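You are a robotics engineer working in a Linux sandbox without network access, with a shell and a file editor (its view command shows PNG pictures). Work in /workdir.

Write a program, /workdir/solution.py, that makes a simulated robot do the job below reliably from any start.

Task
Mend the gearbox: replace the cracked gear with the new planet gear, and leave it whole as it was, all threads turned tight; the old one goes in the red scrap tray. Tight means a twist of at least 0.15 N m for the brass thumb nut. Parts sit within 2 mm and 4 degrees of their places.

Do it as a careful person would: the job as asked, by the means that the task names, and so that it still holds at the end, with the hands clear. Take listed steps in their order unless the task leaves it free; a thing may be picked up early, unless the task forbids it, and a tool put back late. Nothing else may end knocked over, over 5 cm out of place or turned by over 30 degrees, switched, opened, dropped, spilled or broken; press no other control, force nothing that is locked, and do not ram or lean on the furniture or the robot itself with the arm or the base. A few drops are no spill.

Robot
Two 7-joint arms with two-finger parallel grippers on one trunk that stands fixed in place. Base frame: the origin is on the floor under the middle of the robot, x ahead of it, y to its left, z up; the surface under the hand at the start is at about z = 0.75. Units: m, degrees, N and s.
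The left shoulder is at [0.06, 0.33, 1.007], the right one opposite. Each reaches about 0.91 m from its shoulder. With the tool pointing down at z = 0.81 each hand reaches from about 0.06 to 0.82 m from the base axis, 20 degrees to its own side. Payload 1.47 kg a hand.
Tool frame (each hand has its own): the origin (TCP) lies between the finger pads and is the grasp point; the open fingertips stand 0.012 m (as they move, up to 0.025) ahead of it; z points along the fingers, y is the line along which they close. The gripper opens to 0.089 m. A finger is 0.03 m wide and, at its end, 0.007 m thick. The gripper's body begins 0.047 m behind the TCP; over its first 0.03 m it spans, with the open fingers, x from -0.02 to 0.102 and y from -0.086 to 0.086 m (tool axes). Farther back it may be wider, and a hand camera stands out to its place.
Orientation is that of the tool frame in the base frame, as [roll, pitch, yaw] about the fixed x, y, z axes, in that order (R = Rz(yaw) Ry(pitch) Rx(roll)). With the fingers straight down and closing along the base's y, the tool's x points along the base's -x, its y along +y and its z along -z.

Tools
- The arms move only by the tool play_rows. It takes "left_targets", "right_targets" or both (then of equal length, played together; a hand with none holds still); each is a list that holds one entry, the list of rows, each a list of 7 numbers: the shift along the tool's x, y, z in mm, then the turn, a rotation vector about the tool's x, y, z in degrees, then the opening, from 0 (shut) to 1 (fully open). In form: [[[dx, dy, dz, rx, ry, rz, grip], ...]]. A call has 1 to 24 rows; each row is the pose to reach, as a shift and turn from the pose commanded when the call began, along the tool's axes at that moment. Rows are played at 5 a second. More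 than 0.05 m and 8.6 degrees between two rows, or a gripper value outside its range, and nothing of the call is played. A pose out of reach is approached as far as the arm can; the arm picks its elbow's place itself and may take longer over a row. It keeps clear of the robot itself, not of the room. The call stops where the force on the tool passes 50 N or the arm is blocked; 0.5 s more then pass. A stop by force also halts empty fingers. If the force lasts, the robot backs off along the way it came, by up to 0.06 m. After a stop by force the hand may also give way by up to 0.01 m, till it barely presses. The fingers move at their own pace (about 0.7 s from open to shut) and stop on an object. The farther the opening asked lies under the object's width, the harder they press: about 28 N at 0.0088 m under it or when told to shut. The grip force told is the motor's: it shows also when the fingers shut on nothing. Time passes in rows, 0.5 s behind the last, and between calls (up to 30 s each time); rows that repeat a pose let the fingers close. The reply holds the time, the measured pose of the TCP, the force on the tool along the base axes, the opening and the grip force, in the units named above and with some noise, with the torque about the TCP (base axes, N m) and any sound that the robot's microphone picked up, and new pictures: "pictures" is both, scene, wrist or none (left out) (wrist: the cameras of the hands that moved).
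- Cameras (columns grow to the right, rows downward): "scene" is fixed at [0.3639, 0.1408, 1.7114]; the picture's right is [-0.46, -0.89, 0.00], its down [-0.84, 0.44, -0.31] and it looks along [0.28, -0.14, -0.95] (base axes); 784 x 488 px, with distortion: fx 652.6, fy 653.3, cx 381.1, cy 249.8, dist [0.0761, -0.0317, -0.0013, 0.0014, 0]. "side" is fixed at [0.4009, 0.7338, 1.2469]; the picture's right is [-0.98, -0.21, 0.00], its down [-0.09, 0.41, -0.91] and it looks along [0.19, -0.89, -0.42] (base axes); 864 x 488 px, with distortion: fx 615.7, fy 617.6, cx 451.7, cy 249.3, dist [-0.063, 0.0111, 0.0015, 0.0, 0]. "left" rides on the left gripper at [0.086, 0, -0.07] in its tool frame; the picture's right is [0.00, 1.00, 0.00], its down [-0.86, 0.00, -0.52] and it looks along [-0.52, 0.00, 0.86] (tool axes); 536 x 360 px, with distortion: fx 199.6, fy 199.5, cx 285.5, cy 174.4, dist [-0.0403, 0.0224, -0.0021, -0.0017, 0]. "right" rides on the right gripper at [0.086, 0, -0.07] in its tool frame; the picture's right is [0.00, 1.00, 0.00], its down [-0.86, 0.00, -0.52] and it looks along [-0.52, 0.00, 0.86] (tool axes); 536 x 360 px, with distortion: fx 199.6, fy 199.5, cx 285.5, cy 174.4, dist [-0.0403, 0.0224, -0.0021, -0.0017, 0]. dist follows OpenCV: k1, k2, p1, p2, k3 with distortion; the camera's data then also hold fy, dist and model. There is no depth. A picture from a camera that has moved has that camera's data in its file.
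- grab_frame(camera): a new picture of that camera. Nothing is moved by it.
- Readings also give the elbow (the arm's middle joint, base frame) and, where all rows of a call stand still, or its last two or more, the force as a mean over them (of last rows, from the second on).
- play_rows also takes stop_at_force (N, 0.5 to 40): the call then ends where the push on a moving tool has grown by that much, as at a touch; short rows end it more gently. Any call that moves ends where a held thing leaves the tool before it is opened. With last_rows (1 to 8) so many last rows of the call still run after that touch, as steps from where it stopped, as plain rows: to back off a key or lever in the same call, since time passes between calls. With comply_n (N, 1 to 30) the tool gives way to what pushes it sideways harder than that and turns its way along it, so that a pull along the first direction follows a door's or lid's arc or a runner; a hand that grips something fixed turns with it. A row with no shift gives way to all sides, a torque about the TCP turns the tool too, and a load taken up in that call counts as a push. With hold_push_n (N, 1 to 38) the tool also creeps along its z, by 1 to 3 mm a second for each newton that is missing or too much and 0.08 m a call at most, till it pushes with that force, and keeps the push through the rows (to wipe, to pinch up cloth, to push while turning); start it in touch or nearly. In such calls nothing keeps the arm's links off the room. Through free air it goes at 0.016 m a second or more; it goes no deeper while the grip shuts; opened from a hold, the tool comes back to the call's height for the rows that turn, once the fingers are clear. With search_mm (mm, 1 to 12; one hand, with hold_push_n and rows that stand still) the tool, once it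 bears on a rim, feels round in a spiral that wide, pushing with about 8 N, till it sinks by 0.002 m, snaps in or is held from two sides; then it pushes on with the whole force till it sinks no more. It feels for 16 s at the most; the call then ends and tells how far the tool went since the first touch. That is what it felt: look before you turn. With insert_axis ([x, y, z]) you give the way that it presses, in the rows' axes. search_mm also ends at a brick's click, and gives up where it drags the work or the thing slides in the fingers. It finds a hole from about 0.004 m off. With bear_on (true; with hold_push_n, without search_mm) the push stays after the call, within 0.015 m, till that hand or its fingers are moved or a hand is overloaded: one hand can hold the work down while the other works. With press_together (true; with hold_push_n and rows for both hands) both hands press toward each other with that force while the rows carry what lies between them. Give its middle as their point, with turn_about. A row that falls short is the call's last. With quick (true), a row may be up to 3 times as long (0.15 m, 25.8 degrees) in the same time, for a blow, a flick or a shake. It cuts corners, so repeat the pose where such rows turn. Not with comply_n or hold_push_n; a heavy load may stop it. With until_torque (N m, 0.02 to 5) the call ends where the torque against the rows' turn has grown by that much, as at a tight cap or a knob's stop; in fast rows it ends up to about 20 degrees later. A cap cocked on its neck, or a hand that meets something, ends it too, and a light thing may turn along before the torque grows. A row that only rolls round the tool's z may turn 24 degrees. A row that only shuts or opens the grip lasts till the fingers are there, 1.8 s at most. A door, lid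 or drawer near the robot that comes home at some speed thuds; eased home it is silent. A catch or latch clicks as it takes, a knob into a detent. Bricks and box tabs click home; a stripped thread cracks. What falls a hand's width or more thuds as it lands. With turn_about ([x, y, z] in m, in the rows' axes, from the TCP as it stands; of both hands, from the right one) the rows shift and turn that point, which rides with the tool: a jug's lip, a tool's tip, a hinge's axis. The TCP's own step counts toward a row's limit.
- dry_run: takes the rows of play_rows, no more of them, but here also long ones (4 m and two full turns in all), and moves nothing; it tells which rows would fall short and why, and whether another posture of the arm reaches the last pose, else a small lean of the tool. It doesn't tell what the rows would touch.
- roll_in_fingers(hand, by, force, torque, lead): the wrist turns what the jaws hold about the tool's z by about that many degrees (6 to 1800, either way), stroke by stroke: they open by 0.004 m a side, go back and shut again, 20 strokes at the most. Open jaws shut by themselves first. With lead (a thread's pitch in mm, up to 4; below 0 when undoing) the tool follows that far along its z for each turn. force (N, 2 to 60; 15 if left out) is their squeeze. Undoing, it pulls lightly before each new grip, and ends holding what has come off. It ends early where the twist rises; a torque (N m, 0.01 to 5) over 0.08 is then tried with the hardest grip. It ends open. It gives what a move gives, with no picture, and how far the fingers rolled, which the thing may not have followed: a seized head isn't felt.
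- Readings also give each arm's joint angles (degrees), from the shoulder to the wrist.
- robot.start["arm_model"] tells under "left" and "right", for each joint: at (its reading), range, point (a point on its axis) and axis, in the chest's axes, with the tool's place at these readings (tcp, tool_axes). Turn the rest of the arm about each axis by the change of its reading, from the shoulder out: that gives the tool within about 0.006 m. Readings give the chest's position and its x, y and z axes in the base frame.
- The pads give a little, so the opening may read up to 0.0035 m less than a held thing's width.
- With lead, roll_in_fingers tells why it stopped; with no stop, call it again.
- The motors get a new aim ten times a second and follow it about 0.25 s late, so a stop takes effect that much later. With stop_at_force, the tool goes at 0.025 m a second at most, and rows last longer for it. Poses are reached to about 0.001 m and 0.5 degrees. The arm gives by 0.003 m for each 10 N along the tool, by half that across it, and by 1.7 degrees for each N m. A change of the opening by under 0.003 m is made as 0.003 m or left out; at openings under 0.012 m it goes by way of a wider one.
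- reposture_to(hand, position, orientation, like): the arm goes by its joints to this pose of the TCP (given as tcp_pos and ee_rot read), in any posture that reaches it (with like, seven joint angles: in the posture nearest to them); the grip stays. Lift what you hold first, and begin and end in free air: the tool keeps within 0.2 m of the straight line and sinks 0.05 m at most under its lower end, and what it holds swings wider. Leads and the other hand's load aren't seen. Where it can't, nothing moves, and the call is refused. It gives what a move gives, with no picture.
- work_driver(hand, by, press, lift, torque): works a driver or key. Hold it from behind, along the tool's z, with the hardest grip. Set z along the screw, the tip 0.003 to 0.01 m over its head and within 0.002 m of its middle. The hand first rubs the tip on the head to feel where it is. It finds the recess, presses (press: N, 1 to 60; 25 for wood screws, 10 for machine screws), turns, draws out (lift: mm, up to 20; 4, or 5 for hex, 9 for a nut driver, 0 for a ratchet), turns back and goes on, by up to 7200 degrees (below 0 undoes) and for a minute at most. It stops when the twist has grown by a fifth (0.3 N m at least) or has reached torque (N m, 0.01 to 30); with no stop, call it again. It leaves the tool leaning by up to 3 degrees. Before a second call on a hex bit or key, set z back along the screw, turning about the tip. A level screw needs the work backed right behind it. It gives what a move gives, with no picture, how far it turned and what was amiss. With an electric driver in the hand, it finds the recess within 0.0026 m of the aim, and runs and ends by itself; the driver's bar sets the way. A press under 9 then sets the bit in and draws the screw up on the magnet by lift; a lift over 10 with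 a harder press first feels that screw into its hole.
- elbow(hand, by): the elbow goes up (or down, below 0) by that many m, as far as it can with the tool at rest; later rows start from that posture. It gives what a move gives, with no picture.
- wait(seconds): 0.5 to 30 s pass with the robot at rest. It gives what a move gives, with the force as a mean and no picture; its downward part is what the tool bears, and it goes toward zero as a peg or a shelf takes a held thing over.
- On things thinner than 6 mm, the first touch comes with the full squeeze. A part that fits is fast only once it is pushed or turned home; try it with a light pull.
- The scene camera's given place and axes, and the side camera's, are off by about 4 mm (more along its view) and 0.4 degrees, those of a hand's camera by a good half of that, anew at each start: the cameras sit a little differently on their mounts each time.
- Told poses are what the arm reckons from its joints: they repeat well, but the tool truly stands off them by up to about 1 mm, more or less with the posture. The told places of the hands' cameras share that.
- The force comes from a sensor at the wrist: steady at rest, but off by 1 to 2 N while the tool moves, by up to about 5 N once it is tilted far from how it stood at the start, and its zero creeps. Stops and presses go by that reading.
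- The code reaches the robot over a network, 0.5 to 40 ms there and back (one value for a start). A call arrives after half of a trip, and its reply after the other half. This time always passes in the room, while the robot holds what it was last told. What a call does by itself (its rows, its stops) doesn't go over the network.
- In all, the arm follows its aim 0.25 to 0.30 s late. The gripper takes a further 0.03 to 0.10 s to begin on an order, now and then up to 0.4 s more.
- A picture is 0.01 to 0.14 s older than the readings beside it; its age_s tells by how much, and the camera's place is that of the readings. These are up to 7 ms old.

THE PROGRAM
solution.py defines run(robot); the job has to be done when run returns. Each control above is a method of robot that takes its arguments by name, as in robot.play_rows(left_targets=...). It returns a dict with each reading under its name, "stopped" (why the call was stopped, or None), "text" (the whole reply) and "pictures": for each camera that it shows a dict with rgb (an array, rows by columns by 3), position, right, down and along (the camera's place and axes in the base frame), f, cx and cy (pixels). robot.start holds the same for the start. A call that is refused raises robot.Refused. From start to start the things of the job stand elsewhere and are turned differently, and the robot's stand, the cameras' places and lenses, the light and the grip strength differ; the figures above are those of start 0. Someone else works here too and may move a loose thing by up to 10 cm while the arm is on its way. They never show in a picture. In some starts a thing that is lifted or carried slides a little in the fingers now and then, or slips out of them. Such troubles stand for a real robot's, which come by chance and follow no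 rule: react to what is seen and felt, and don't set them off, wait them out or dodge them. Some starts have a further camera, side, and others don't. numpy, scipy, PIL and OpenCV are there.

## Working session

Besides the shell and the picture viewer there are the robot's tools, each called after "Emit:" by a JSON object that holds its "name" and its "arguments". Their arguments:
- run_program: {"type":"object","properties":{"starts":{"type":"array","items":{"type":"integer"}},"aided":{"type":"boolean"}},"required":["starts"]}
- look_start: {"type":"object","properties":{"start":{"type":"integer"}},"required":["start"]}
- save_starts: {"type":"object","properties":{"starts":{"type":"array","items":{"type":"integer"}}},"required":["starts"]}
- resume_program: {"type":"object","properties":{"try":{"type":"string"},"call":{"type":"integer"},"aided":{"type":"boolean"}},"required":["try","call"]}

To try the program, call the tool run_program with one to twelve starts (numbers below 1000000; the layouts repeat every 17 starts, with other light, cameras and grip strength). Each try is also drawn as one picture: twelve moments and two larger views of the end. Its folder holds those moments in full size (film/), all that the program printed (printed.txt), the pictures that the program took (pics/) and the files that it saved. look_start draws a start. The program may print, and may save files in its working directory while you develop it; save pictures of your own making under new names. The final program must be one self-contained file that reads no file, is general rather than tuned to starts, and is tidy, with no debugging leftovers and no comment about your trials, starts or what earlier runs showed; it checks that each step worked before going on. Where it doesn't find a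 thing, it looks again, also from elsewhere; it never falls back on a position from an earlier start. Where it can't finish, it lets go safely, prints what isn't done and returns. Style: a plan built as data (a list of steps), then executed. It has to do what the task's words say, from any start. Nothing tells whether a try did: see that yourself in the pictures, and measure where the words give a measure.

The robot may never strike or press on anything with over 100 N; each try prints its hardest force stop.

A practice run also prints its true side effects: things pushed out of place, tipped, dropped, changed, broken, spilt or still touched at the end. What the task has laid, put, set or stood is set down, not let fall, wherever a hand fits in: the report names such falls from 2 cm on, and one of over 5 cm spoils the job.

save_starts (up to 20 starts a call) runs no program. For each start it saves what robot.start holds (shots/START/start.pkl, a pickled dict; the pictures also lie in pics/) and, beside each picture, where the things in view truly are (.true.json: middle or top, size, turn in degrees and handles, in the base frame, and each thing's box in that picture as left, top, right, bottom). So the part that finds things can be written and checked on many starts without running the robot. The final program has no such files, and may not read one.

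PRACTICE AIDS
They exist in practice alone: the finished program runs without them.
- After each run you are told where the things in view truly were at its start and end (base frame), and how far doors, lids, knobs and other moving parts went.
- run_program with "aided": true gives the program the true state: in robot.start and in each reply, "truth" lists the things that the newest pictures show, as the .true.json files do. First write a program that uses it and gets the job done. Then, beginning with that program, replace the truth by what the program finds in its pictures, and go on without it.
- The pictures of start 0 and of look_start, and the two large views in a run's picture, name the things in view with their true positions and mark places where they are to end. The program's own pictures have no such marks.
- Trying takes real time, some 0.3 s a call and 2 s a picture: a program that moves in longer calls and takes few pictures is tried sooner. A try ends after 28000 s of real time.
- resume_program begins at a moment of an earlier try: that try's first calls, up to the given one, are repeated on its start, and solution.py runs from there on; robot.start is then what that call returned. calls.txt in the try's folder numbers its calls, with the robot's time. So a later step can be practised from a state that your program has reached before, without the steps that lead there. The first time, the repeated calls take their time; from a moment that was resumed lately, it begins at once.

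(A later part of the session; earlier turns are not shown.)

Emit:
{"name": "run_program", "arguments": {"starts": [0,1,4,8,12,13,14,16], "aided": true}}

```text
start 0: the program ran to its end; ended at 1568 s after 773 calls; force stops 0; side effects: none; picture: runs/031_start0/film.png
truly, at the start (base frame, m): sun gear middle [0.586, 0.03, 0.811], turned -90.0 degrees; planet gear middle [0.616, 0.03, 0.811], turned 10.0 degrees; planet gear middle [0.583, 0.2, 0.762], turned 28.0 degrees; planet gear middle [0.571, 0.004, 0.811], turned -110.0 degrees; ring gear middle [0.586, 0.03, 0.811], turned -90.0 degrees; gearbox cover middle [0.586, 0.03, 0.826], turned -90.0 degrees; brass thumb nut middle [0.616, 0.03, 0.837], turned -90.0 degrees; brass thumb nut middle [0.571, 0.056, 0.837], turned -90.0 degrees; brass thumb nut middle [0.571, 0.004, 0.837], turned -90.0 degrees; cracked gear middle [0.571, 0.056, 0.811], turned 130.0 degrees; scrap top [0.693, -0.154, 0.756], turned 91.0 degrees; nozzle case middle [0.471, 0.365, 0.773], turned -90.0 degrees; glue stick middle [0.561, 0.365, 0.793], turned -90.0 degrees; grease pot middle [0.471, 0.445, 0.771], turned -90.0 degrees; cleaner bottle middle [0.561, 0.445, 0.8], turned -90.0 degrees; red scrap tray middle [0.693, -0.154, 0.763], turned 91.0 degrees
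truly, at the end (base frame, m): sun gear middle [0.586, 0.03, 0.811], turned -50.0 degrees; planet gear middle [0.616, 0.03, 0.811], turned -18.0 degrees; planet gear middle [0.571, 0.056, 0.811], turned 165.0 degrees; planet gear middle [0.571, 0.004, 0.811], turned -135.0 degrees; ring gear middle [0.581, 0.028, 0.817], turned -90.0 degrees; gearbox cover middle [0.527, -0.12, 0.756], turned -105.0 degrees; brass thumb nut middle [0.541, 0.174, 0.759], turned 169.0 degrees; brass thumb nut middle [0.425, 0.043, 0.757], turned 81.0 degrees; brass thumb nut middle [0.55, 0.035, 0.811], turned 115.0 degrees; cracked gear middle [0.689, -0.157, 0.766], turned 110.0 degrees; scrap top [0.693, -0.154, 0.756], turned 91.0 degrees; nozzle case middle [0.471, 0.365, 0.773], turned -90.0 degrees; glue stick middle [0.561, 0.365, 0.793], turned -90.0 degrees; grease pot middle [0.471, 0.445, 0.771], turned -90.0 degrees; cleaner bottle middle [0.561, 0.445, 0.8], turned -90.0 degrees
ROUND the new gear ok
ROUND the new gear ok
ROUND the first nut ok
trying again: the fingers did not get hold of the second nut
trying again: the fingers did not get hold of the second nut
trying again: the fingers did not get hold of the second nut
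ROUND the second nut ok
ROUND the third nut ASTRAY
stopped: left astray; not done: fit the new gear
t=1568 calls=773 right elbow min -0.3939

start 1: the program ran to its end; ended at 625 s after 339 calls; force stops 0; side effects: none; picture: runs/031_start1/film.png
truly, at the start (base frame, m): sun gear middle [0.586, 0.08, 0.811], turned -90.0 degrees; planet gear middle [0.616, 0.08, 0.811], turned 10.0 degrees; planet gear middle [0.497, 0.144, 0.762], turned 4.0 degrees; planet gear middle [0.571, 0.054, 0.811], turned -110.0 degrees; ring gear middle [0.586, 0.08, 0.811], turned -90.0 degrees; gearbox cover middle [0.586, 0.08, 0.826], turned -90.0 degrees; brass thumb nut middle [0.616, 0.08, 0.837], turned -90.0 degrees; brass thumb nut middle [0.571, 0.106, 0.837], turned -90.0 degrees; brass thumb nut middle [0.571, 0.054, 0.837], turned -90.0 degrees; cracked gear middle [0.571, 0.106, 0.811], turned 130.0 degrees; scrap top [0.699, -0.052, 0.756], turned 94.0 degrees; nozzle case middle [0.471, 0.415, 0.773], turned -90.0 degrees; glue stick middle [0.561, 0.415, 0.793], turned -90.0 degrees; grease pot middle [0.471, 0.495, 0.771], turned -90.0 degrees; cleaner bottle middle [0.561, 0.495, 0.8], turned -90.0 degrees; red scrap tray middle [0.699, -0.052, 0.763], turned 94.0 degrees
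truly, at the end (base frame, m): sun gear middle [0.586, 0.08, 0.811], turned -92.0 degrees; planet gear middle [0.616, 0.08, 0.811], turned 13.0 degrees; planet gear middle [0.602, 0.106, 0.811], turned 154.0 degrees; planet gear middle [0.571, 0.054, 0.811], turned -111.0 degrees; ring gear middle [0.586, 0.081, 0.811], turned -90.0 degrees; gearbox cover middle [0.526, -0.07, 0.756], turned -105.0 degrees; brass thumb nut middle [0.625, 0.21, 0.759], turned -94.0 degrees; brass thumb nut middle [0.435, 0.149, 0.757], turned -79.0 degrees; brass thumb nut middle [0.486, 0.021, 0.759], turned 55.0 degrees; cracked gear middle [0.696, -0.051, 0.766], turned 100.0 degrees; scrap top [0.699, -0.052, 0.756], turned 94.0 degrees; nozzle case middle [0.471, 0.415, 0.773], turned -90.0 degrees; glue stick middle [0.561, 0.415, 0.793], turned -90.0 degrees; grease pot middle [0.471, 0.495, 0.771], turned -90.0 degrees; cleaner bottle middle [0.561, 0.495, 0.8], turned -90.0 degrees
ROUND the new gear ok
ROUND the new gear ASTRAY
stopped: left astray; not done: fit the new gear
t=625 calls=339 right elbow min -0.3687

start 4: the program ran to its end; ended at 782 s after 411 calls; force stops 0; side effects: none; picture: runs/031_start4/film.png
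truly, at the start (base frame, m): sun gear middle [0.636, -0.02, 0.811], turned -90.0 degrees; planet gear middle [0.666, -0.02, 0.811], turned 10.0 degrees; planet gear middle [0.585, -0.1, 0.762], turned 173.0 degrees; planet gear middle [0.621, -0.046, 0.811], turned -110.0 degrees; ring gear middle [0.636, -0.02, 0.811], turned -90.0 degrees; gearbox cover middle [0.636, -0.02, 0.826], turned -90.0 degrees; brass thumb nut middle [0.666, -0.02, 0.837], turned -90.0 degrees; brass thumb nut middle [0.621, 0.006, 0.837], turned -90.0 degrees; brass thumb nut middle [0.621, -0.046, 0.837], turned -90.0 degrees; cracked gear middle [0.621, 0.006, 0.811], turned 130.0 degrees; scrap top [0.766, -0.19, 0.756], turned -90.0 degrees; nozzle case middle [0.521, 0.315, 0.773], turned -90.0 degrees; glue stick middle [0.611, 0.315, 0.793], turned -90.0 degrees; grease pot middle [0.521, 0.395, 0.771], turned -90.0 degrees; cleaner bottle middle [0.611, 0.395, 0.8], turned -90.0 degrees
truly, at the end (base frame, m): sun gear middle [0.636, -0.02, 0.811], turned -91.0 degrees; planet gear middle [0.666, -0.02, 0.811], turned 10.0 degrees; planet gear middle [0.601, -0.012, 0.815], turned -16.0 degrees; planet gear middle [0.621, -0.046, 0.811], turned -111.0 degrees; ring gear middle [0.636, -0.02, 0.811], turned -90.0 degrees; gearbox cover middle [0.576, 0.131, 0.756], turned -80.0 degrees; brass thumb nut middle [0.696, 0.101, 0.759], turned -94.0 degrees; brass thumb nut middle [0.536, 0.041, 0.759], turned -65.0 degrees; brass thumb nut middle [0.467, -0.035, 0.757], turned 136.0 degrees; cracked gear middle [0.764, -0.188, 0.766], turned 90.0 degrees; scrap top [0.766, -0.19, 0.756], turned -90.0 degrees; nozzle case middle [0.521, 0.315, 0.773], turned -90.0 degrees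; grease pot middle [0.521, 0.395, 0.771], turned -90.0 degrees; glue stick middle [0.611, 0.315, 0.793], turned -90.0 degrees; cleaner bottle middle [0.611, 0.395, 0.8], turned -90.0 degrees
trying again: the second nut slipped out of the fingers
trying again: the third nut slipped out of the fingers
trying again: the new gear slipped out of the fingers
ROUND the new gear ASTRAY
stopped: left astray; not done: fit the new gear
t=782 calls=411 right elbow min -0.4312

start 8: the program ran to its end; ended at 641 s after 341 calls; force stops 0; side effects: none; picture: runs/031_start8/film.png
truly, at the start (base frame, m): sun gear middle [0.586, 0.08, 0.811], turned -90.0 degrees; planet gear middle [0.616, 0.08, 0.811], turned 10.0 degrees; planet gear middle [0.596, -0.028, 0.762], turned -158.0 degrees; planet gear middle [0.571, 0.054, 0.811], turned -110.0 degrees; ring gear middle [0.586, 0.08, 0.811], turned -90.0 degrees; gearbox cover middle [0.586, 0.08, 0.826], turned -90.0 degrees; brass thumb nut middle [0.616, 0.08, 0.837], turned -90.0 degrees; brass thumb nut middle [0.571, 0.106, 0.837], turned -90.0 degrees; brass thumb nut middle [0.571, 0.054, 0.837], turned -90.0 degrees; cracked gear middle [0.571, 0.106, 0.811], turned 130.0 degrees; scrap top [0.716, -0.09, 0.756], turned -90.0 degrees; nozzle case middle [0.471, 0.415, 0.773], turned -90.0 degrees
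truly, at the end (base frame, m): sun gear middle [0.586, 0.08, 0.811], turned -91.0 degrees; planet gear middle [0.616, 0.08, 0.811], turned 11.0 degrees; planet gear middle [0.599, 0.112, 0.814], turned 58.0 degrees; planet gear middle [0.571, 0.054, 0.811], turned -110.0 degrees; ring gear middle [0.586, 0.08, 0.811], turned -90.0 degrees; gearbox cover middle [0.527, 0.23, 0.756], turned -80.0 degrees; brass thumb nut middle [0.626, 0.211, 0.759], turned -98.0 degrees; brass thumb nut middle [0.486, 0.141, 0.759], turned -80.0 degrees; brass thumb nut middle [0.486, 0.011, 0.759], turned -110.0 degrees; cracked gear middle [0.714, -0.089, 0.766], turned 101.0 degrees; scrap top [0.716, -0.09, 0.756], turned -90.0 degrees; nozzle case middle [0.471, 0.415, 0.773], turned -90.0 degrees; glue stick middle [0.561, 0.415, 0.793], turned -90.0 degrees
ROUND the new gear ok
ROUND the new gear ASTRAY
stopped: left astray; not done: fit the new gear
t=641 calls=341 right elbow min -0.3561

start 12: the program ran to its end; ended at 870 s after 442 calls; force stops 0; side effects: none; picture: runs/031_start12/film.png
truly, at the start (base frame, m): sun gear middle [0.636, 0.03, 0.811], turned -90.0 degrees; planet gear middle [0.666, 0.03, 0.811], turned 10.0 degrees; planet gear middle [0.728, 0.054, 0.762], turned 176.0 degrees; planet gear middle [0.621, 0.004, 0.811], turned -110.0 degrees; ring gear middle [0.636, 0.03, 0.811], turned -90.0 degrees; gearbox cover middle [0.636, 0.03, 0.826], turned -90.0 degrees; brass thumb nut middle [0.666, 0.03, 0.837], turned -90.0 degrees; brass thumb nut middle [0.621, 0.056, 0.837], turned -90.0 degrees; brass thumb nut middle [0.621, 0.004, 0.837], turned -90.0 degrees; cracked gear middle [0.621, 0.056, 0.811],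 turned 130.0 degrees; scrap top [0.679, -0.125, 0.756], turned -153.0 degrees; nozzle case middle [0.521, 0.365, 0.773], turned -90.0 degrees; glue stick middle [0.611, 0.365, 0.793], turned -90.0 degrees; red scrap tray middle [0.679, -0.125, 0.763], turned -153.0 degrees; grease pot middle [0.521, 0.445, 0.771], turned -90.0 degrees; cleaner bottle middle [0.611, 0.445, 0.8], turned -90.0 degrees
truly, at the end (base frame, m): sun gear middle [0.636, 0.03, 0.811], turned -83.0 degrees; planet gear middle [0.666, 0.03, 0.811], turned 7.0 degrees; planet gear middle [0.621, 0.056, 0.811], turned 127.0 degrees; planet gear middle [0.621, 0.004, 0.811], turned -118.0 degrees; ring gear middle [0.635, 0.031, 0.811], turned -92.0 degrees; gearbox cover middle [0.576, 0.181, 0.756], turned -80.0 degrees; brass thumb nut middle [0.651, -0.002, 0.812], turned -98.0 degrees; brass thumb nut middle [0.536, 0.091, 0.759], turned -80.0 degrees; brass thumb nut middle [0.537, -0.039, 0.759], turned -113.0 degrees; cracked gear middle [0.681, -0.126, 0.766], turned 71.0 degrees; scrap top [0.679, -0.125, 0.756], turned -153.0 degrees; nozzle case middle [0.521, 0.365, 0.773], turned -90.0 degrees; glue stick middle [0.611, 0.365, 0.793], turned -90.0 degrees; grease pot middle [0.521, 0.445, 0.771], turned -90.0 degrees; cleaner bottle middle [0.611, 0.445, 0.8], turned -90.0 degrees
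ROUND the new gear ok
trying again: the fingers did not get hold of the new gear
ROUND the new gear ok
ROUND the first nut ASTRAY
stopped: left astray; not done: fit the new gear
t=870 calls=442 right elbow min -0.415

start 13: the program ran to its end; ended at 1026 s after 509 calls; force stops 0; side effects: none; picture: runs/031_start13/film.png
truly, at the start (base frame, m): sun gear middle [0.586, -0.02, 0.811], turned -90.0 degrees; planet gear middle [0.616, -0.02, 0.811], turned 10.0 degrees; planet gear middle [0.426, -0.091, 0.76], turned 101.0 degrees; planet gear middle [0.571, -0.046, 0.811], turned -110.0 degrees; ring gear middle [0.586, -0.02, 0.811], turned -90.0 degrees; gearbox cover middle [0.586, -0.02, 0.826], turned -90.0 degrees; brass thumb nut middle [0.616, -0.02, 0.837], turned -90.0 degrees; brass thumb nut middle [0.571, 0.006, 0.837], turned -90.0 degrees; brass thumb nut middle [0.571, -0.046, 0.837], turned -90.0 degrees; cracked gear middle [0.571, 0.006, 0.811], turned 130.0 degrees; scrap top [0.543, 0.101, 0.756], turned -17.0 degrees; nozzle case middle [0.471, 0.315, 0.773], turned -90.0 degrees; glue stick middle [0.561, 0.315, 0.793], turned -90.0 degrees; red scrap tray middle [0.543, 0.101, 0.763], turned -17.0 degrees; grease pot middle [0.471, 0.395, 0.771], turned -90.0 degrees; cleaner bottle middle [0.561, 0.395, 0.8], turned -90.0 degrees
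truly, at the end (base frame, m): sun gear middle [0.586, -0.02, 0.811], turned -115.0 degrees; planet gear middle [0.616, -0.02, 0.811], turned 24.0 degrees; planet gear middle [0.571, 0.006, 0.811], turned -175.0 degrees; planet gear middle [0.571, -0.046, 0.811], turned -92.0 degrees; ring gear middle [0.586, -0.021, 0.811], turned -85.0 degrees; gearbox cover middle [0.386, 0.01, 0.754], turned -100.0 degrees; brass thumb nut middle [0.426, 0.161, 0.757], turned -24.0 degrees; brass thumb nut middle [0.607, -0.048, 0.81], turned -61.0 degrees; brass thumb nut middle [0.487, -0.119, 0.759], turned -74.0 degrees; cracked gear middle [0.546, 0.099, 0.766], turned -94.0 degrees; scrap top [0.543, 0.101, 0.756], turned -17.0 degrees; nozzle case middle [0.471, 0.315, 0.773], turned -90.0 degrees; glue stick middle [0.561, 0.315, 0.793], turned -90.0 degrees; grease pot middle [0.471, 0.395, 0.771], turned -90.0 degrees; cleaner bottle middle [0.561, 0.395, 0.8], turned -90.0 degrees
ROUND the new gear ok
ROUND the new gear ok
ROUND the first nut ok
trying again: the fingers did not get hold of the second nut
ROUND the second nut ASTRAY
stopped: left astray; not done: fit the new gear
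t=1026 calls=509 right elbow min -0.447

start 14: the program ran to its end; ended at 700 s after 370 calls; force stops 0; side effects: none; picture: runs/031_start14/film.png
truly, at the start (base frame, m): sun gear middle [0.686, 0.08, 0.811], turned -90.0 degrees; planet gear middle [0.716, 0.08, 0.811], turned 10.0 degrees; planet gear middle [0.641, 0.215, 0.762], turned 39.0 degrees; planet gear middle [0.671, 0.054, 0.811], turned -110.0 degrees; ring gear middle [0.686, 0.08, 0.811], turned -90.0 degrees; gearbox cover middle [0.686, 0.08, 0.826], turned -90.0 degrees; brass thumb nut middle [0.716, 0.08, 0.837], turned -90.0 degrees; brass thumb nut middle [0.671, 0.106, 0.837], turned -90.0 degrees; brass thumb nut middle [0.671, 0.054, 0.837], turned -90.0 degrees; cracked gear middle [0.671, 0.106, 0.811], turned 130.0 degrees; scrap top [0.683, -0.119, 0.756], turned 150.0 degrees; nozzle case middle [0.571, 0.415, 0.773], turned -90.0 degrees; glue stick middle [0.661, 0.415, 0.793], turned -90.0 degrees; grease pot middle [0.571, 0.495, 0.771], turned -90.0 degrees; cleaner bottle middle [0.661, 0.495, 0.8], turned -90.0 degrees
truly, at the end (base frame, m): sun gear middle [0.686, 0.08, 0.811], turned -93.0 degrees; planet gear middle [0.716, 0.08, 0.811], turned 11.0 degrees; planet gear middle [0.653, 0.088, 0.815], turned 83.0 degrees; planet gear middle [0.671, 0.054, 0.811], turned -110.0 degrees; ring gear middle [0.686, 0.08, 0.811], turned -90.0 degrees; gearbox cover middle [0.487, 0.08, 0.754], turned -99.0 degrees; brass thumb nut middle [0.715, 0.21, 0.759], turned -90.0 degrees; brass thumb nut middle [0.586, 0.15, 0.759], turned -69.0 degrees; brass thumb nut middle [0.595, 0.0, 0.759], turned -127.0 degrees; cracked gear middle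 [0.678, -0.121, 0.766], turned 6.0 degrees; scrap top [0.683, -0.119, 0.756], turned 150.0 degrees; nozzle case middle [0.571, 0.415, 0.773], turned -90.0 degrees
ROUND the new gear ok
ROUND the new gear ASTRAY
stopped: left astray; not done: fit the new gear
t=700 calls=370 right elbow min -0.3571

start 16: the program ran to its end; ended at 1059 s after 533 calls; force stops 0; side effects: none; picture: runs/031_start16/film.png
truly, at the start (base frame, m): sun gear middle [0.586, 0.08, 0.811], turned -90.0 degrees; planet gear middle [0.616, 0.08, 0.811], turned 10.0 degrees; planet gear middle [0.534, -0.052, 0.762], turned -134.0 degrees; planet gear middle [0.571, 0.054, 0.811], turned -110.0 degrees; ring gear middle [0.586, 0.08, 0.811], turned -90.0 degrees; gearbox cover middle [0.586, 0.08, 0.826], turned -90.0 degrees; brass thumb nut middle [0.616, 0.08, 0.837], turned -90.0 degrees; brass thumb nut middle [0.571, 0.106, 0.837], turned -90.0 degrees; brass thumb nut middle [0.571, 0.054, 0.837], turned -90.0 degrees; cracked gear middle [0.571, 0.106, 0.811], turned 130.0 degrees; scrap top [0.636, -0.097, 0.756], turned -8.0 degrees; nozzle case middle [0.471, 0.415, 0.773], turned -90.0 degrees
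truly, at the end (base frame, m): sun gear middle [0.586, 0.08, 0.811], turned -87.0 degrees; planet gear middle [0.616, 0.08, 0.811], turned 7.0 degrees; planet gear middle [0.571, 0.106, 0.811], turned -71.0 degrees; planet gear middle [0.571, 0.054, 0.811], turned -111.0 degrees; ring gear middle [0.586, 0.079, 0.811], turned -91.0 degrees; gearbox cover middle [0.639, 0.228, 0.756], turned -110.0 degrees; brass thumb nut middle [0.599, 0.048, 0.81], turned -45.0 degrees; brass thumb nut middle [0.486, 0.14, 0.759], turned -81.0 degrees; brass thumb nut middle [0.485, 0.009, 0.759], turned -117.0 degrees; cracked gear middle [0.635, -0.1, 0.766], turned -106.0 degrees; scrap top [0.636, -0.097, 0.756], turned -8.0 degrees; glue stick middle [0.561, 0.415, 0.793], turned -90.0 degrees
trying again: the cover slipped out of the fingers
trying again: the new gear slipped out of the fingers
ROUND the new gear ok
trying again: the fingers did not get hold of the new gear
trying again: the fingers did not get hold of the new gear
ROUND the new gear ok
trying again: the first nut is hard to get at
ROUND the first nut ASTRAY
stopped: left astray; not done: fit the new gear
t=1059 calls=533 right elbow min -0.377
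```

```bash
cd /workdir && for s in 0 1 4 8 12 13 14 16; do ./ev.py 031_start$s | grep -vE "retrieve\(|PRINT (trying|stopped)" | sed -E 's/ +/ /g; s/best_pinch\(,[a-z ]*//; s/take_stray.*!! Again/TS/' | cut -c1-110 | tail -9; done
```

```text
 fit (0.9509,[428.5 57.1 761.2],axis[-0.7 -0.71 -0. ]) | true brass t [424, 52, 762] -41/90
 1041[10] ) = (33.09,left,[418.6 46.9 757.4],45.55,15,0.0378) [0.2s]
 fit (1.314,[424.7 42.6 749.8],axis[-0.02 0.01 1. ]) | true brass t [425, 43, 757] 81/0
 1089[10] PRINT ROUND the second nut ok
 1106[10] INJECTED drop of the third nut at [554.7 30.6 846.6] row 0
 fit (0.8735,[549. 38.5 802.5],axis[-0.06 -0.53 0.85]) | true brass t [550, 35, 811] 115/39
 1131[10] ) = None [8.5s]
 1132[10] ) = None [8.7s]
 1134[10] PRINT ROUND the third nut ASTRAY
 fit (0.7466,[561.6 90.3 811.4],axis[-0.45 -0.34 0.83]) | true planet [557, 86, 820] 51/34
 394[10] ) = (29.65,left,[564.3 92.4 831.5],-143.2,-45,0.02406) [5.3s]
 fit (1.139,[425.9 79.3 749.9],axis[-0.01 0.01 1. ]) | true planet [425, 80, 760] 42/0
 442[10] PRINT ROUND the new gear ok
 460[10] INJECTED drop of the new gear at [581.9 106.8 853.7] row 0
 fit (0.8467,[601.9 106.3 819.7],axis[-0.06 -0.06 -1. ]) | true planet [602, 106, 811] 154/180
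 485[10] ) = None [11.3s]
 486[10] ) = None [11.5s]
 488[10] PRINT ROUND the new gear ASTRAY
 fit (1.288,[461.5 -84.2 765.6],axis[ 0. -0.01 -1. ]) | true brass t [462, -84, 757] 14/180
 379[6] ) = (131.1,left,[469.9 -79.1 765.6],211.7,-50,0.03791) [0.5s]
 fit (1.326,[466.7 -34.7 750.9],axis[0.02 0.05 1. ]) | true brass t [467, -35, 757] 136/0
 fit (1.089,[ 596.4 -105.5 752.2],axis[ 0.02 -0.08 1. ]) | true planet [596, -106, 762] 168/0
 574[10] INJECTED drop of the new gear at [617.4 -18.8 854. ] row 0
 fit (0.8081,[608.7 -13.7 820.1],axis[-0.67 0.3 -0.68]) | true planet [601, -12, 815] -16/134
 599[10] ) = None [10.5s]
 600[10] ) = None [10.3s]
 602[10] PRINT ROUND the new gear ASTRAY
 fit (0.7575,[599.4 107.2 807.3],axis[-0.07 0.18 0.98]) | true planet [599, 107, 817] -171/18
 394[10] ) = (31.67,left,[598.8 99.3 827.4],272.1,35,0.02499) [10.4s]
 fit (1.117,[677.5 167.2 751.7],axis[-0.04 0.07 1. ]) | true planet [677, 167, 762] -159/0
 444[10] PRINT ROUND the new gear ok
 462[10] INJECTED drop of the new gear at [586.8 98.1 854.3] row 0
 fit (0.7559,[593.9 106.9 819.2],axis[ 0.53 0.54 -0.66]) | true planet [599, 112, 814] 58/134
 487[10] ) = None [11.2s]
 488[10] ) = None [11.3s]
 490[10] PRINT ROUND the new gear ASTRAY
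 fit (0.8368,[643.2 61.4 807.6],axis[ 0.01 -0.29 0.96]) | true planet [644, 59, 817] 133/18
 525[10] ) = (34.56,left,[649.6 69.2 825. ],62.69,15,0.02519) [9.0s]
 fit (1.092,[679.5 219.6 752.1],axis[-0.06 0.07 1. ]) | true planet [678, 221, 762] 144/0
 568[10] PRINT ROUND the new gear ok
 620[10] INJECTED drop of the first nut at [649.7 -5.1 847.6] row 0
 fit (0.7725,[650. -7.2 805.4],axis[0.24 0.68 0.69]) | true brass t [651, -2, 812] -98/48
 647[10] ) = None [9.7s]
 648[10] ) = None [10.7s]
 650[10] PRINT ROUND the first nut ASTRAY
 671[10] PRINT ROUND the first nut ok
 688[10] INJECTED drop of the second nut at [603.4 -45.2 848.1] row 0
 fit (0.5623,[600.7 -49.2 827.8],axis[-0.3 -0.58 -0.76]) | true brass t [598, -55, 817] -34/81
 713[10] ) = (134.7,left,[605.8 -39.4 831.9],-117.8,-30,0.01658) [6.3s]
 722[10] TS('the fingers did not get hold of the second nut')
 fit (0.9531,[606.2 -45.9 802.5],axis[ 0.02 -0.39 0.92]) | true brass t [607, -48, 810] -61/24
 753[10] ) = None [9.4s]
 754[10] ) = None [9.4s]
 756[10] PRINT ROUND the second nut ASTRAY
 fit (0.7586,[591. 226.5 770.7],axis[-0.9 -0.43 0.01]) | true planet [583, 222, 772] 116/90
 436[10] ) = (20.07,left,[590.8 226.4 768.2],-154.5,-60,0.055) [0.2s]
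 fit (1.145,[524.4 181.1 750.7],axis[-1.04e-04 4.58e-03 1.00e+00]) | true planet [525, 181, 760] 151/0
 487[10] PRINT ROUND the new gear ok
 505[10] INJECTED drop of the new gear at [665.5 87.9 854.8] row 0
 fit (0.776,[659.4 91.5 820.3],axis[-0.58 -0.17 -0.8 ]) | true planet [653, 88, 815] 83/134
 530[10] ) = None [11.1s]
 531[10] ) = None [11.1s]
 533[10] PRINT ROUND the new gear ASTRAY
 639[10] PRINT ROUND the new gear ok
 fit (1.305,[637.8 198.9 751.2],axis[-0.15 0.09 0.99]) | true brass t [636, 200, 759] -99/0
 702[10] ) = (30.5,left,[638.3 186.2 764.7],278.2,25,0.02898) [2.6s]
 fit (1.3,[425.3 190.4 750.4],axis[-0.02 0.03 1. ]) | true brass t [425, 191, 757] -104/0
 767[10] INJECTED drop of the first nut at [592.7 57.5 847.6] row 0
 fit (0.8828,[596.2 50.1 802.9],axis[ 0.38 -0.18 0.91]) | true brass t [599, 48, 810] -45/25
 792[10] ) = None [9.3s]
 793[10] ) = None [9.6s]
 795[10] PRINT ROUND the first nut ASTRAY
```

```bash
cd /workdir && ./ev.py 031_start0 | grep -vE "retrieve\(|PRINT (trying|stopped)" | sed -E 's/ +/ /g; s/best_pinch\(,[a-z ]*//; s/take_stray.*!! Again/TS/' | cut -c1-110 | sed -n '11,38p'; ./ev.py 031_start13 | grep -vE "retrieve\(|PRINT (trying|stopped)" | sed -E 's/ +/ /g; s/best_pinch\(,[a-z ]*//; s/take_stray.*!! Again/TS/' | cut -c1-110 | grep -A4 "of the first nut"; grep -n truth runs/031_start0/log.txt | grep -oE "^[0-9]+|ring ge [^;]*" | paste - - | uniq -f1 | head
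```

```text
 537[10] ) = (29.92,left,[593.7 68. 826. ],295.4,-20,0.02334) [6.4s]
 fit (1.103,[524.3 158.8 752.3],axis[0.09 0.06 0.99]) | true planet [525, 159, 762] -141/0
 588[10] PRINT ROUND the new gear ok
 646[10] INJECTED drop of the first nut at [594.8 54.2 846.9] row 0
 fit (0.788,[604.1 72.1 812.9],axis[-0.24 -0.96 -0.14]) | true brass t [602, 64, 812] 162/90
 671[10] ) = None [5.9s]
 672[10] ) = (453.5,left,[593. 63.6 821.2],166.2,15,0.01311) [5.6s]
 fit (1.055,[541.8 185.6 762.6],axis[ 0.46 -0.89 -0.02]) | true brass t [546, 179, 764] -155/90
 718[10] ) = (41.9,left,[545.9 177.7 760.1],-62.73,-25,0.0378) [0.3s]
 fit (1.368,[541.1 171.9 751.5],axis[-0.05 0.12 0.99]) | true brass t [541, 174, 759] 169/0
 769[10] PRINT ROUND the first nut ok
 787[10] INJECTED drop of the second nut at [604.6 9.2 846. ] row 0
 fit (0.3879,[598.7 9.4 823.1],axis[-0.59 0.76 -0.27]) | true brass t [595, 15, 820] -158/115
 812[10] ) = (118.3,left,[605.7 0.4 824.9],127.9,-15,0.01579) [6.2s]
 821[10] TS('the fingers did not get hold of the second nut')
 fit (0.4124,[598.3 9.7 825.4],axis[-0.5 0.6 -0.63]) | true brass t [594, 15, 820] -157/116
 848[10] ) = (129.8,left,[605.5 1. 828.6],129.9,-25,0.01642) [4.7s]
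 859[10] TS('the fingers did not get hold of the second nut')
 fit (0.5611,[588.7 19.9 818.5],axis[ 0.65 -0.75 0.1 ]) | true brass t [595, 13, 820] -151/106
 890[10] ) = (322.9,left,[594.7 13. 825.7],40.96,0,0.01785) [6.0s]
 901[10] TS('the fingers did not get hold of the second nut')
 fit (0.4684,[597. 10.1 825.1],axis[-0.32 0.69 -0.64]) | true brass t [595, 16, 820] -174/118
 928[10] ) = (141.3,left,[602.1 -0.9 824.7],115,-10,0.01696) [4.5s]
 fit (1.284,[458.7 83.5 767.1],axis[-0.09 -0.12 -0.99]) | true brass t [458, 83, 759] -88/180
 992[10] ) = (109.8,left,[461.9 88. 767. ],-125.7,-60,0.0378) [0.3s]
 fit (0.9509,[428.5 57.1 761.2],axis[-0.7 -0.71 -0. ]) | true brass t [424, 52, 762] -41/90
 1041[10] ) = (33.09,left,[418.6 46.9 757.4],45.55,15,0.0378) [0.2s]
 fit (1.314,[424.7 42.6 749.8],axis[-0.02 0.01 1. ]) | true brass t [425, 43, 757] 81/0
 549[10] INJECTED drop of the first nut at [596.3 8.3 847.9] row 0
 fit (0.7543,[595.8 6. 814.2],axis[ 0.87 0.48 -0.12]) | true brass t [603, 10, 813] -67/90
 574[10] ) = None [5.7s]
 575[10] ) = (116.5,left,[598.1 0.2 820.1],58.76,-40,0.02676) [4.2s]
 fit (0.9072,[417.1 152.6 761.9],axis[0.94 0.33 0.02]) | true brass t [424, 157, 762] 104/90
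8	ring ge [586, 30, 811] -90/0
422	ring ge [585, 29, 811] -86/0
567	ring ge [586, 29, 811] -86/0
633	ring ge [580, 41, 818] -96/8
828	ring ge [579, 37, 818] -96/8
870	ring ge [579, 35, 818] -95/7
908	ring ge [581, 28, 817] -91/6
954	ring ge [581, 28, 817] -90/6
```

```bash
cd /workdir && ls && wc -l src/*.py && cat build.py
```

```text
build.py
cases.pkl
dev.py
e.py
e1.py
e2.py
ed.py
ev.py
exp1.py
exp2.py
exp3.py
exp4.py
exp5.py
exp6.py
exp7.py
explib.py
hard.py
inject.py
lg.sh
meas_cases.pkl
mounts8.pkl
pics
runs
shots
solution.py
src
src_v1
src_v2
src_v3
src_v4
start0
summ.py
surveys.py
t.py
t_a.py
t_all.py
t_b.py
t_bench.py
t_c.py
t_cal.py
t_col.py
t_false.py
t_fit.py
t_fitlog.py
t_flip.py
t_gear.py
t_h0.py
t_h1.py
t_hard.py
t_meas.py
t_pocket.py
t_re.py
t_real.py
t_ring.py
t_room.py
t_scores.py
t_show.py
t_teeth.py
t_tray.py
t_votes.py
tools.py
tray_cases.pkl
v
x1.py
x_data.py
x_drop.py
x_pocket.py
   38 src/00_head.py
  141 src/10_view.py
   63 src/20_find.py
  281 src/30_parts.py
  282 src/40_arm.py
  284 src/50_bench.py
  178 src/55_stray.py
  138 src/56_retrieve.py
  413 src/60_steps.py
   92 src/70_plan.py
   79 src/90_dev.py
 1989 total
#!/usr/bin/env python3
"""build.py final | build.py dev [last=N] [from=runs/X:step] [extra=file]"""
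import sys,glob,re
src=''.join(open(f).read() for f in sorted(glob.glob('/workdir/src/[0-8]*.py')))
if sys.argv[1]=='dev':
    o=dict(a.split('=') for a in sys.argv[2:]); first,state,call=0,None,0
    if 'from' in o:
        d,first=o['from'].split(':'); first=int(first); state=open(f'{d}/state{first}.txt').read()
        call=int(re.search(rf'STEP {first} .* after call (\d+)',open(d+'/log.txt').read()).group(1)); print('resume',d,'call',call)
    src+=f"\nFIRST,LAST,CALL0,STATE={first},{o.get('last')},{call},{state!r}\n"
    src+="TRACE_FUNCS='calibrate on_thread study_grasp present twist_home settle_gear fit_pose survey best_pinch take_stray retrieve'\nTRACE_SHOP='free_spot look_closely locate take set_down'\n"
    if 'extra' in o: src+=open(o['extra']).read()
    src+=open('/workdir/src/90_dev.py').read()
compile(src,'solution.py','exec'); open('/workdir/solution.py','w').write(src); print(len(src.splitlines()),'lines')
```

```bash
cd /workdir && cat src/00_head.py src/10_view.py src/20_find.py
```

```text
"""Mend the planetary gearbox: swap its cracked gear for the new one and close it up again.

The job is the list that `make_plan` builds; `run` works through it. Lengths are in metres, angles in degrees.
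"""
from collections import namedtuple
from contextlib import suppress
from functools import lru_cache
from itertools import islice, product

import cv2
import numpy as np
from scipy.optimize import least_squares
from scipy.spatial.transform import Rotation

# The parts. Heights in the gearbox are counted from the surface that it stands on.
BENCH_Z = 0.752
MOTOR_RADIUS, PLATE_RADIUS, PLATE_LOW, PLATE_TOP = 0.028, 0.060, 0.043, 0.049
RING_RADIUS, RING_WALL, RING_TEETH, RING_TOP = 0.056, 0.0503, 0.046, 0.069
EAR_CIRCLE, EAR_RADIUS = 0.065, 0.009
SUN_RADIUS, SUN_HUB = 0.014, 0.0065
STUD_CIRCLE, STUD_RADIUS, STUD_TOP, PIN_RADIUS, PIN_TOP = 0.030, 0.0025, 0.083, 0.004, 0.070
GEAR_RADIUS, GEAR_TEETH, TEETH_HEIGHT, GEAR_HEIGHT = 0.020, 18, 0.009, 0.020
HUB_RADIUS, BORE_RADIUS = 0.00885, 0.0042
COVER_HEIGHT, COVER_TOP, COVER_INNER, COVER_HOLE = 0.008, 0.078, 0.048, 0.0028
BOSS_WIDTH, SPOKE_WIDTH = 0.0168, 0.011
NUT_RADIUS, NUT_HEIGHT, NUT_HOLE, NUT_TOP, THREAD_PITCH = 0.0114, 0.015, 0.0022, 0.093, 0.0008
COLLAR_RADIUS, COLLAR_HEIGHT = 0.0055, 0.005
TRAY_SIZE, TRAY_HEIGHT, TRAY_FLOOR = (0.100, 0.075), 0.022, 0.003

# Paints: hue, its spread, and the least saturation.
BLUE, GREEN, RED, ORANGE, BRASS = (232, 25, 0.22), (145, 35, 0.25), (3, 8, 0.45), (19, 8, 0.40), (43, 9, 0.52)
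PINK, WARM, PALE = (0, 12, 0.15), (30, 30, 0.12), "pale"

TWIST = 0.2         # N m to which the nuts are tightened
PIN_OPENING = 0.28  # how far the fingers open for a part that sits on the pins

UP = np.array([0.0, 0.0, 1.0])

# ---------------------------------------------------------------- pictures

def unit(degrees):
    """The level unit vector at that heading."""
    a = np.radians(degrees)
    return np.array([np.cos(a), np.sin(a), 0.0])


def spokes(count):
    """Level unit vectors at even steps round the circle."""
    angles = np.arange(count) * 2 * np.pi / count
    return np.stack([np.cos(angles), np.sin(angles), np.zeros(count)], -1)


def heading(v):
    return float(np.degrees(np.arctan2(v[1], v[0])))


def wrap(angle, period=360.0):
    return (angle + period / 2) % period - period / 2


def apart(a, b):
    """Distance between two points as seen from above."""
    return float(np.hypot(a[0] - b[0], a[1] - b[1]))


def at(point, z):
    return np.array([point[0], point[1], z], float)


def without_cast(rgb):
    """The picture with its grey things made neutral."""
    high, low = rgb.max(-1), rgb.min(-1)
    grey = rgb[(high - low < 0.25 * high) & (high > 40) & (high < 240)]
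    if len(grey) < 1000:
        return rgb
    cast = np.median(grey / grey.mean(-1, keepdims=True), 0)
    return (rgb / cast).clip(0, 255).astype(np.float32)


def painted(rgb, paint):
    """How well each pixel fits the paint, from 0 to 1."""
    hue, spread, least = paint
    h, s, v = cv2.split(cv2.cvtColor(rgb / 255, cv2.COLOR_RGB2HSV))
    return (2 * (1.25 - abs(wrap(h - hue)) / spread)).clip(0, 1) * (10 * (s - least)).clip(0, 1) * (v > 0.07)


def glaring(rgb):
    """How far each pixel is bleached by a lamp's reflection, from 0 to 1."""
    return ((np.median(rgb, -1) - 190) / 30).clip(0, 1)


def brightness(rgb):
    return np.log(rgb.mean(-1) + 8)


def morph(image, operation, radius, shape=cv2.MORPH_ELLIPSE):
    return cv2.morphologyEx(image, operation, cv2.getStructuringElement(shape, (2 * int(radius) + 1,) * 2))


class View:
    """A picture with its camera; `mount` corrects the camera's told place and axes."""

    def __init__(self, picture, mount=None):
        self.picture = picture
        self.rgb = without_cast(np.asarray(picture["rgb"], np.float32))
        self.bench_grey = np.median(self.rgb[:len(self.rgb) // 2].mean(-1))
        self.focal = np.array([picture["f"], picture.get("fy", picture["f"])], float)
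        self.middle = np.array([picture["cx"], picture["cy"]], float)
        self.dist = np.array(picture.get("dist", np.zeros(5)), float)
        self.told_place = np.array(picture["position"], float)
        self.told_axes = np.array([picture[k] for k in ("right", "down", "along")], float).T
        self.remount(np.zeros(6) if mount is None else mount)

    def remount(self, mount):
        self.place = self.told_place + self.told_axes @ mount[:3]
        self.axes = self.told_axes @ Rotation.from_rotvec(mount[3:]).as_matrix()

    def project(self, points):
        q = (np.asarray(points, float) - self.place) @ self.axes
        depth = np.maximum(q[..., 2], 1e-4)
        x, y = np.clip(q[..., 0] / depth, -2, 2), np.clip(q[..., 1] / depth, -2, 2)
        k1, k2, p1, p2, k3 = self.dist
        r2 = x * x + y * y
        radial = 1 + r2 * (k1 + r2 * (k2 + r2 * k3))
        u = x * radial + 2 * p1 * x * y + p2 * (r2 + 2 * x * x)
        v = y * radial + p1 * (r2 + 2 * y * y) + 2 * p2 * x * y
        return np.stack([u, v], -1) * self.focal + self.middle

    def sample(self, points):
        """Colours at a 2-D array of points in space, and which of them are in the picture."""
        uv = self.project(points).astype(np.float32)
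        rows, cols = self.rgb.shape[:2]
        seen = (uv[..., 0] > 1) & (uv[..., 0] < cols - 2) & (uv[..., 1] > 1) & (uv[..., 1] < rows - 2)
        colours = cv2.remap(self.rgb, uv[..., 0], uv[..., 1], cv2.INTER_CUBIC, borderMode=cv2.BORDER_REPLICATE)
        return np.clip(colours, 0, 255), seen

    def clear(self, points):
        """Which points lie in the part of a hand camera's picture that the wide open fingers leave free."""
        across, down, along = np.moveaxis((points - self.place) @ self.axes, -1, 0)
        return down < np.where(abs(across) < 0.3 * along, 0.6, 0.17) * along

    def plan(self, centre, half, step):
        """The level plane through `centre`, redrawn as from straight above."""
        return Plan(self, np.asarray(centre, float), half, step)

    def around(self, centre, radii, count=72):
        """Colours on level circles about `centre`: one row for each heading."""
        return self.sample(centre + spokes(count)[:, None] * np.asarray(radii)[None, :, None])


class Plan:
    """A top view: columns run along x, rows along y."""

    def __init__(self, view, centre, half, step):
        ticks = np.arange(-round(half / step), round(half / step) + 1) * step
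        self.step = step
        self.points = centre + np.stack([*np.meshgrid(ticks, ticks), np.zeros((len(ticks),) * 2)], -1)
        self.rgb, self.seen = view.sample(self.points)

    def kernel(self, reach):
        """Coordinates of a square filter that reaches so far from its middle."""
        ticks = np.arange(-np.ceil(reach / self.step), np.ceil(reach / self.step) + 1) * self.step
        return np.meshgrid(ticks, ticks)

    def mean(self, image, mask):
        return cv2.filter2D(image.astype(np.float32), -1, (mask / mask.sum()).astype(np.float32))

    def band(self, image, inner, outer):
        """Mean of `image` over a ring about each point."""
        r = np.hypot(*self.kernel(outer))
        return self.mean(image, (r >= inner) & (r <= outer))

    def peaks(self, score, least, spacing, most=8):
        score, found = np.where(self.seen, score, -np.inf), []
        while len(found) < most and score.max() > least:
            index = np.unravel_index(np.argmax(score), score.shape)
            found.append(self.points[index].copy())
            score[np.linalg.norm(self.points - found[-1], axis=-1) < spacing] = -np.inf
        return found

# ---------------------------------------------------------------- measuring in a picture

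def find_hole(view, guess, radius, reach, face, rim=2.0):
    """The middle of a dark round hole in a level face, within `reach` of `guess`; None if there is none.

    `face` tells how well colours fit that face, which reaches `rim` times as far out as the hole.
    """
    plan = view.plan(guess, reach + (rim + 0.5) * radius, radius / 10)
    light = brightness(plan.rgb)
    x, y = plan.kernel(rim * radius)
    r, bearing = np.hypot(x, y), np.arctan2(y, x)
    border = (r > 1.25 * radius) & (r < rim * radius)
    sides = [plan.mean(light, border & (np.cos(bearing - a) > 0.7)) for a in np.arange(6) * np.pi / 3]
    darker = np.sort(sides, 0)[:3].mean(0) - plan.band(light, 0, 0.8 * radius)
    darker *= (plan.mean(face(plan.rgb), border) > 0.5) & (np.linalg.norm(plan.points - guess, axis=-1) < reach)
    for middle in plan.peaks(darker, 0.2, 1.0, most=1):
        middle, size = fit_edge(view, middle, radius)
        if 0.6 < size < 1.42:
            return middle
    return None


def fit_edge(view, centre, radius):
    """The circle of about that radius along which the brightness rises outward: its middle, and its size in radii."""
    radii, count = radius * np.linspace(0.4, 1.6, 25), 48
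    for _ in range(3):
        rise = np.diff(view.around(centre, radii, count)[0].mean(-1), axis=1).clip(0) ** 2 + 1e-9
        edge = rise @ (radii[1:] + radii[:-1]) / 2 / rise.sum(1)
        weight = np.sqrt(rise.sum(1) / np.median(rise.sum(1))).clip(0, 1)
        fit = least_squares(lambda q: weight * (spokes(count)[:, :2] @ q[:2] + q[2] - edge / radius), [0, 0, 1],
                            loss="soft_l1", f_scale=0.05)
        centre = centre + [*fit.x[:2] * radius, 0]
    return centre, fit.x[2]


def ripple(values, order, weight=1.0):
    """Heading and strength of the pattern that repeats `order` times in values taken round a circle."""
    weight = weight * np.ones(len(values))
    turns = np.exp(2j * np.pi * order * np.arange(len(values)) / len(values))
    wave = np.average((values - np.average(values, weights=weight)) * turns, weights=weight)
    return float(np.degrees(np.angle(wave)) / order), float(abs(wave))


def studs_of(centre, turn, scale=1.0):
    return [centre + scale * STUD_CIRCLE * unit(turn + 120 * k) for k in range(3)]


def calibrate(sightings, top, turn, height_doubt):
    """Fit a hand camera's mount and the gearbox's place to the nuts' holes, seen from several sides.

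    `sightings` holds (view, number of the nut, pixel). Returns the mount, the point amid the nuts' tops,
    the first nut's heading and the worst miss in pixels.
    """
    def misses(q):
        studs, pixels = studs_of(q[6:9], q[9]), []
        for view, k, seen in sightings:
            view.remount(q[:6])
            pixels.append((view.project(studs[k]) - seen) / 0.3)
        return np.concatenate([*pixels, q[:3] / 0.003, q[3:6] / np.radians(0.25), [(q[8] - top[2]) / height_doubt]])

    fit = least_squares(misses, [*np.zeros(6), *top, turn], x_scale=[0.001] * 9 + [1.0])
    return fit.x[:6], fit.x[6:9], float(fit.x[9]), 0.3 * abs(fit.fun[:-7]).max()
```

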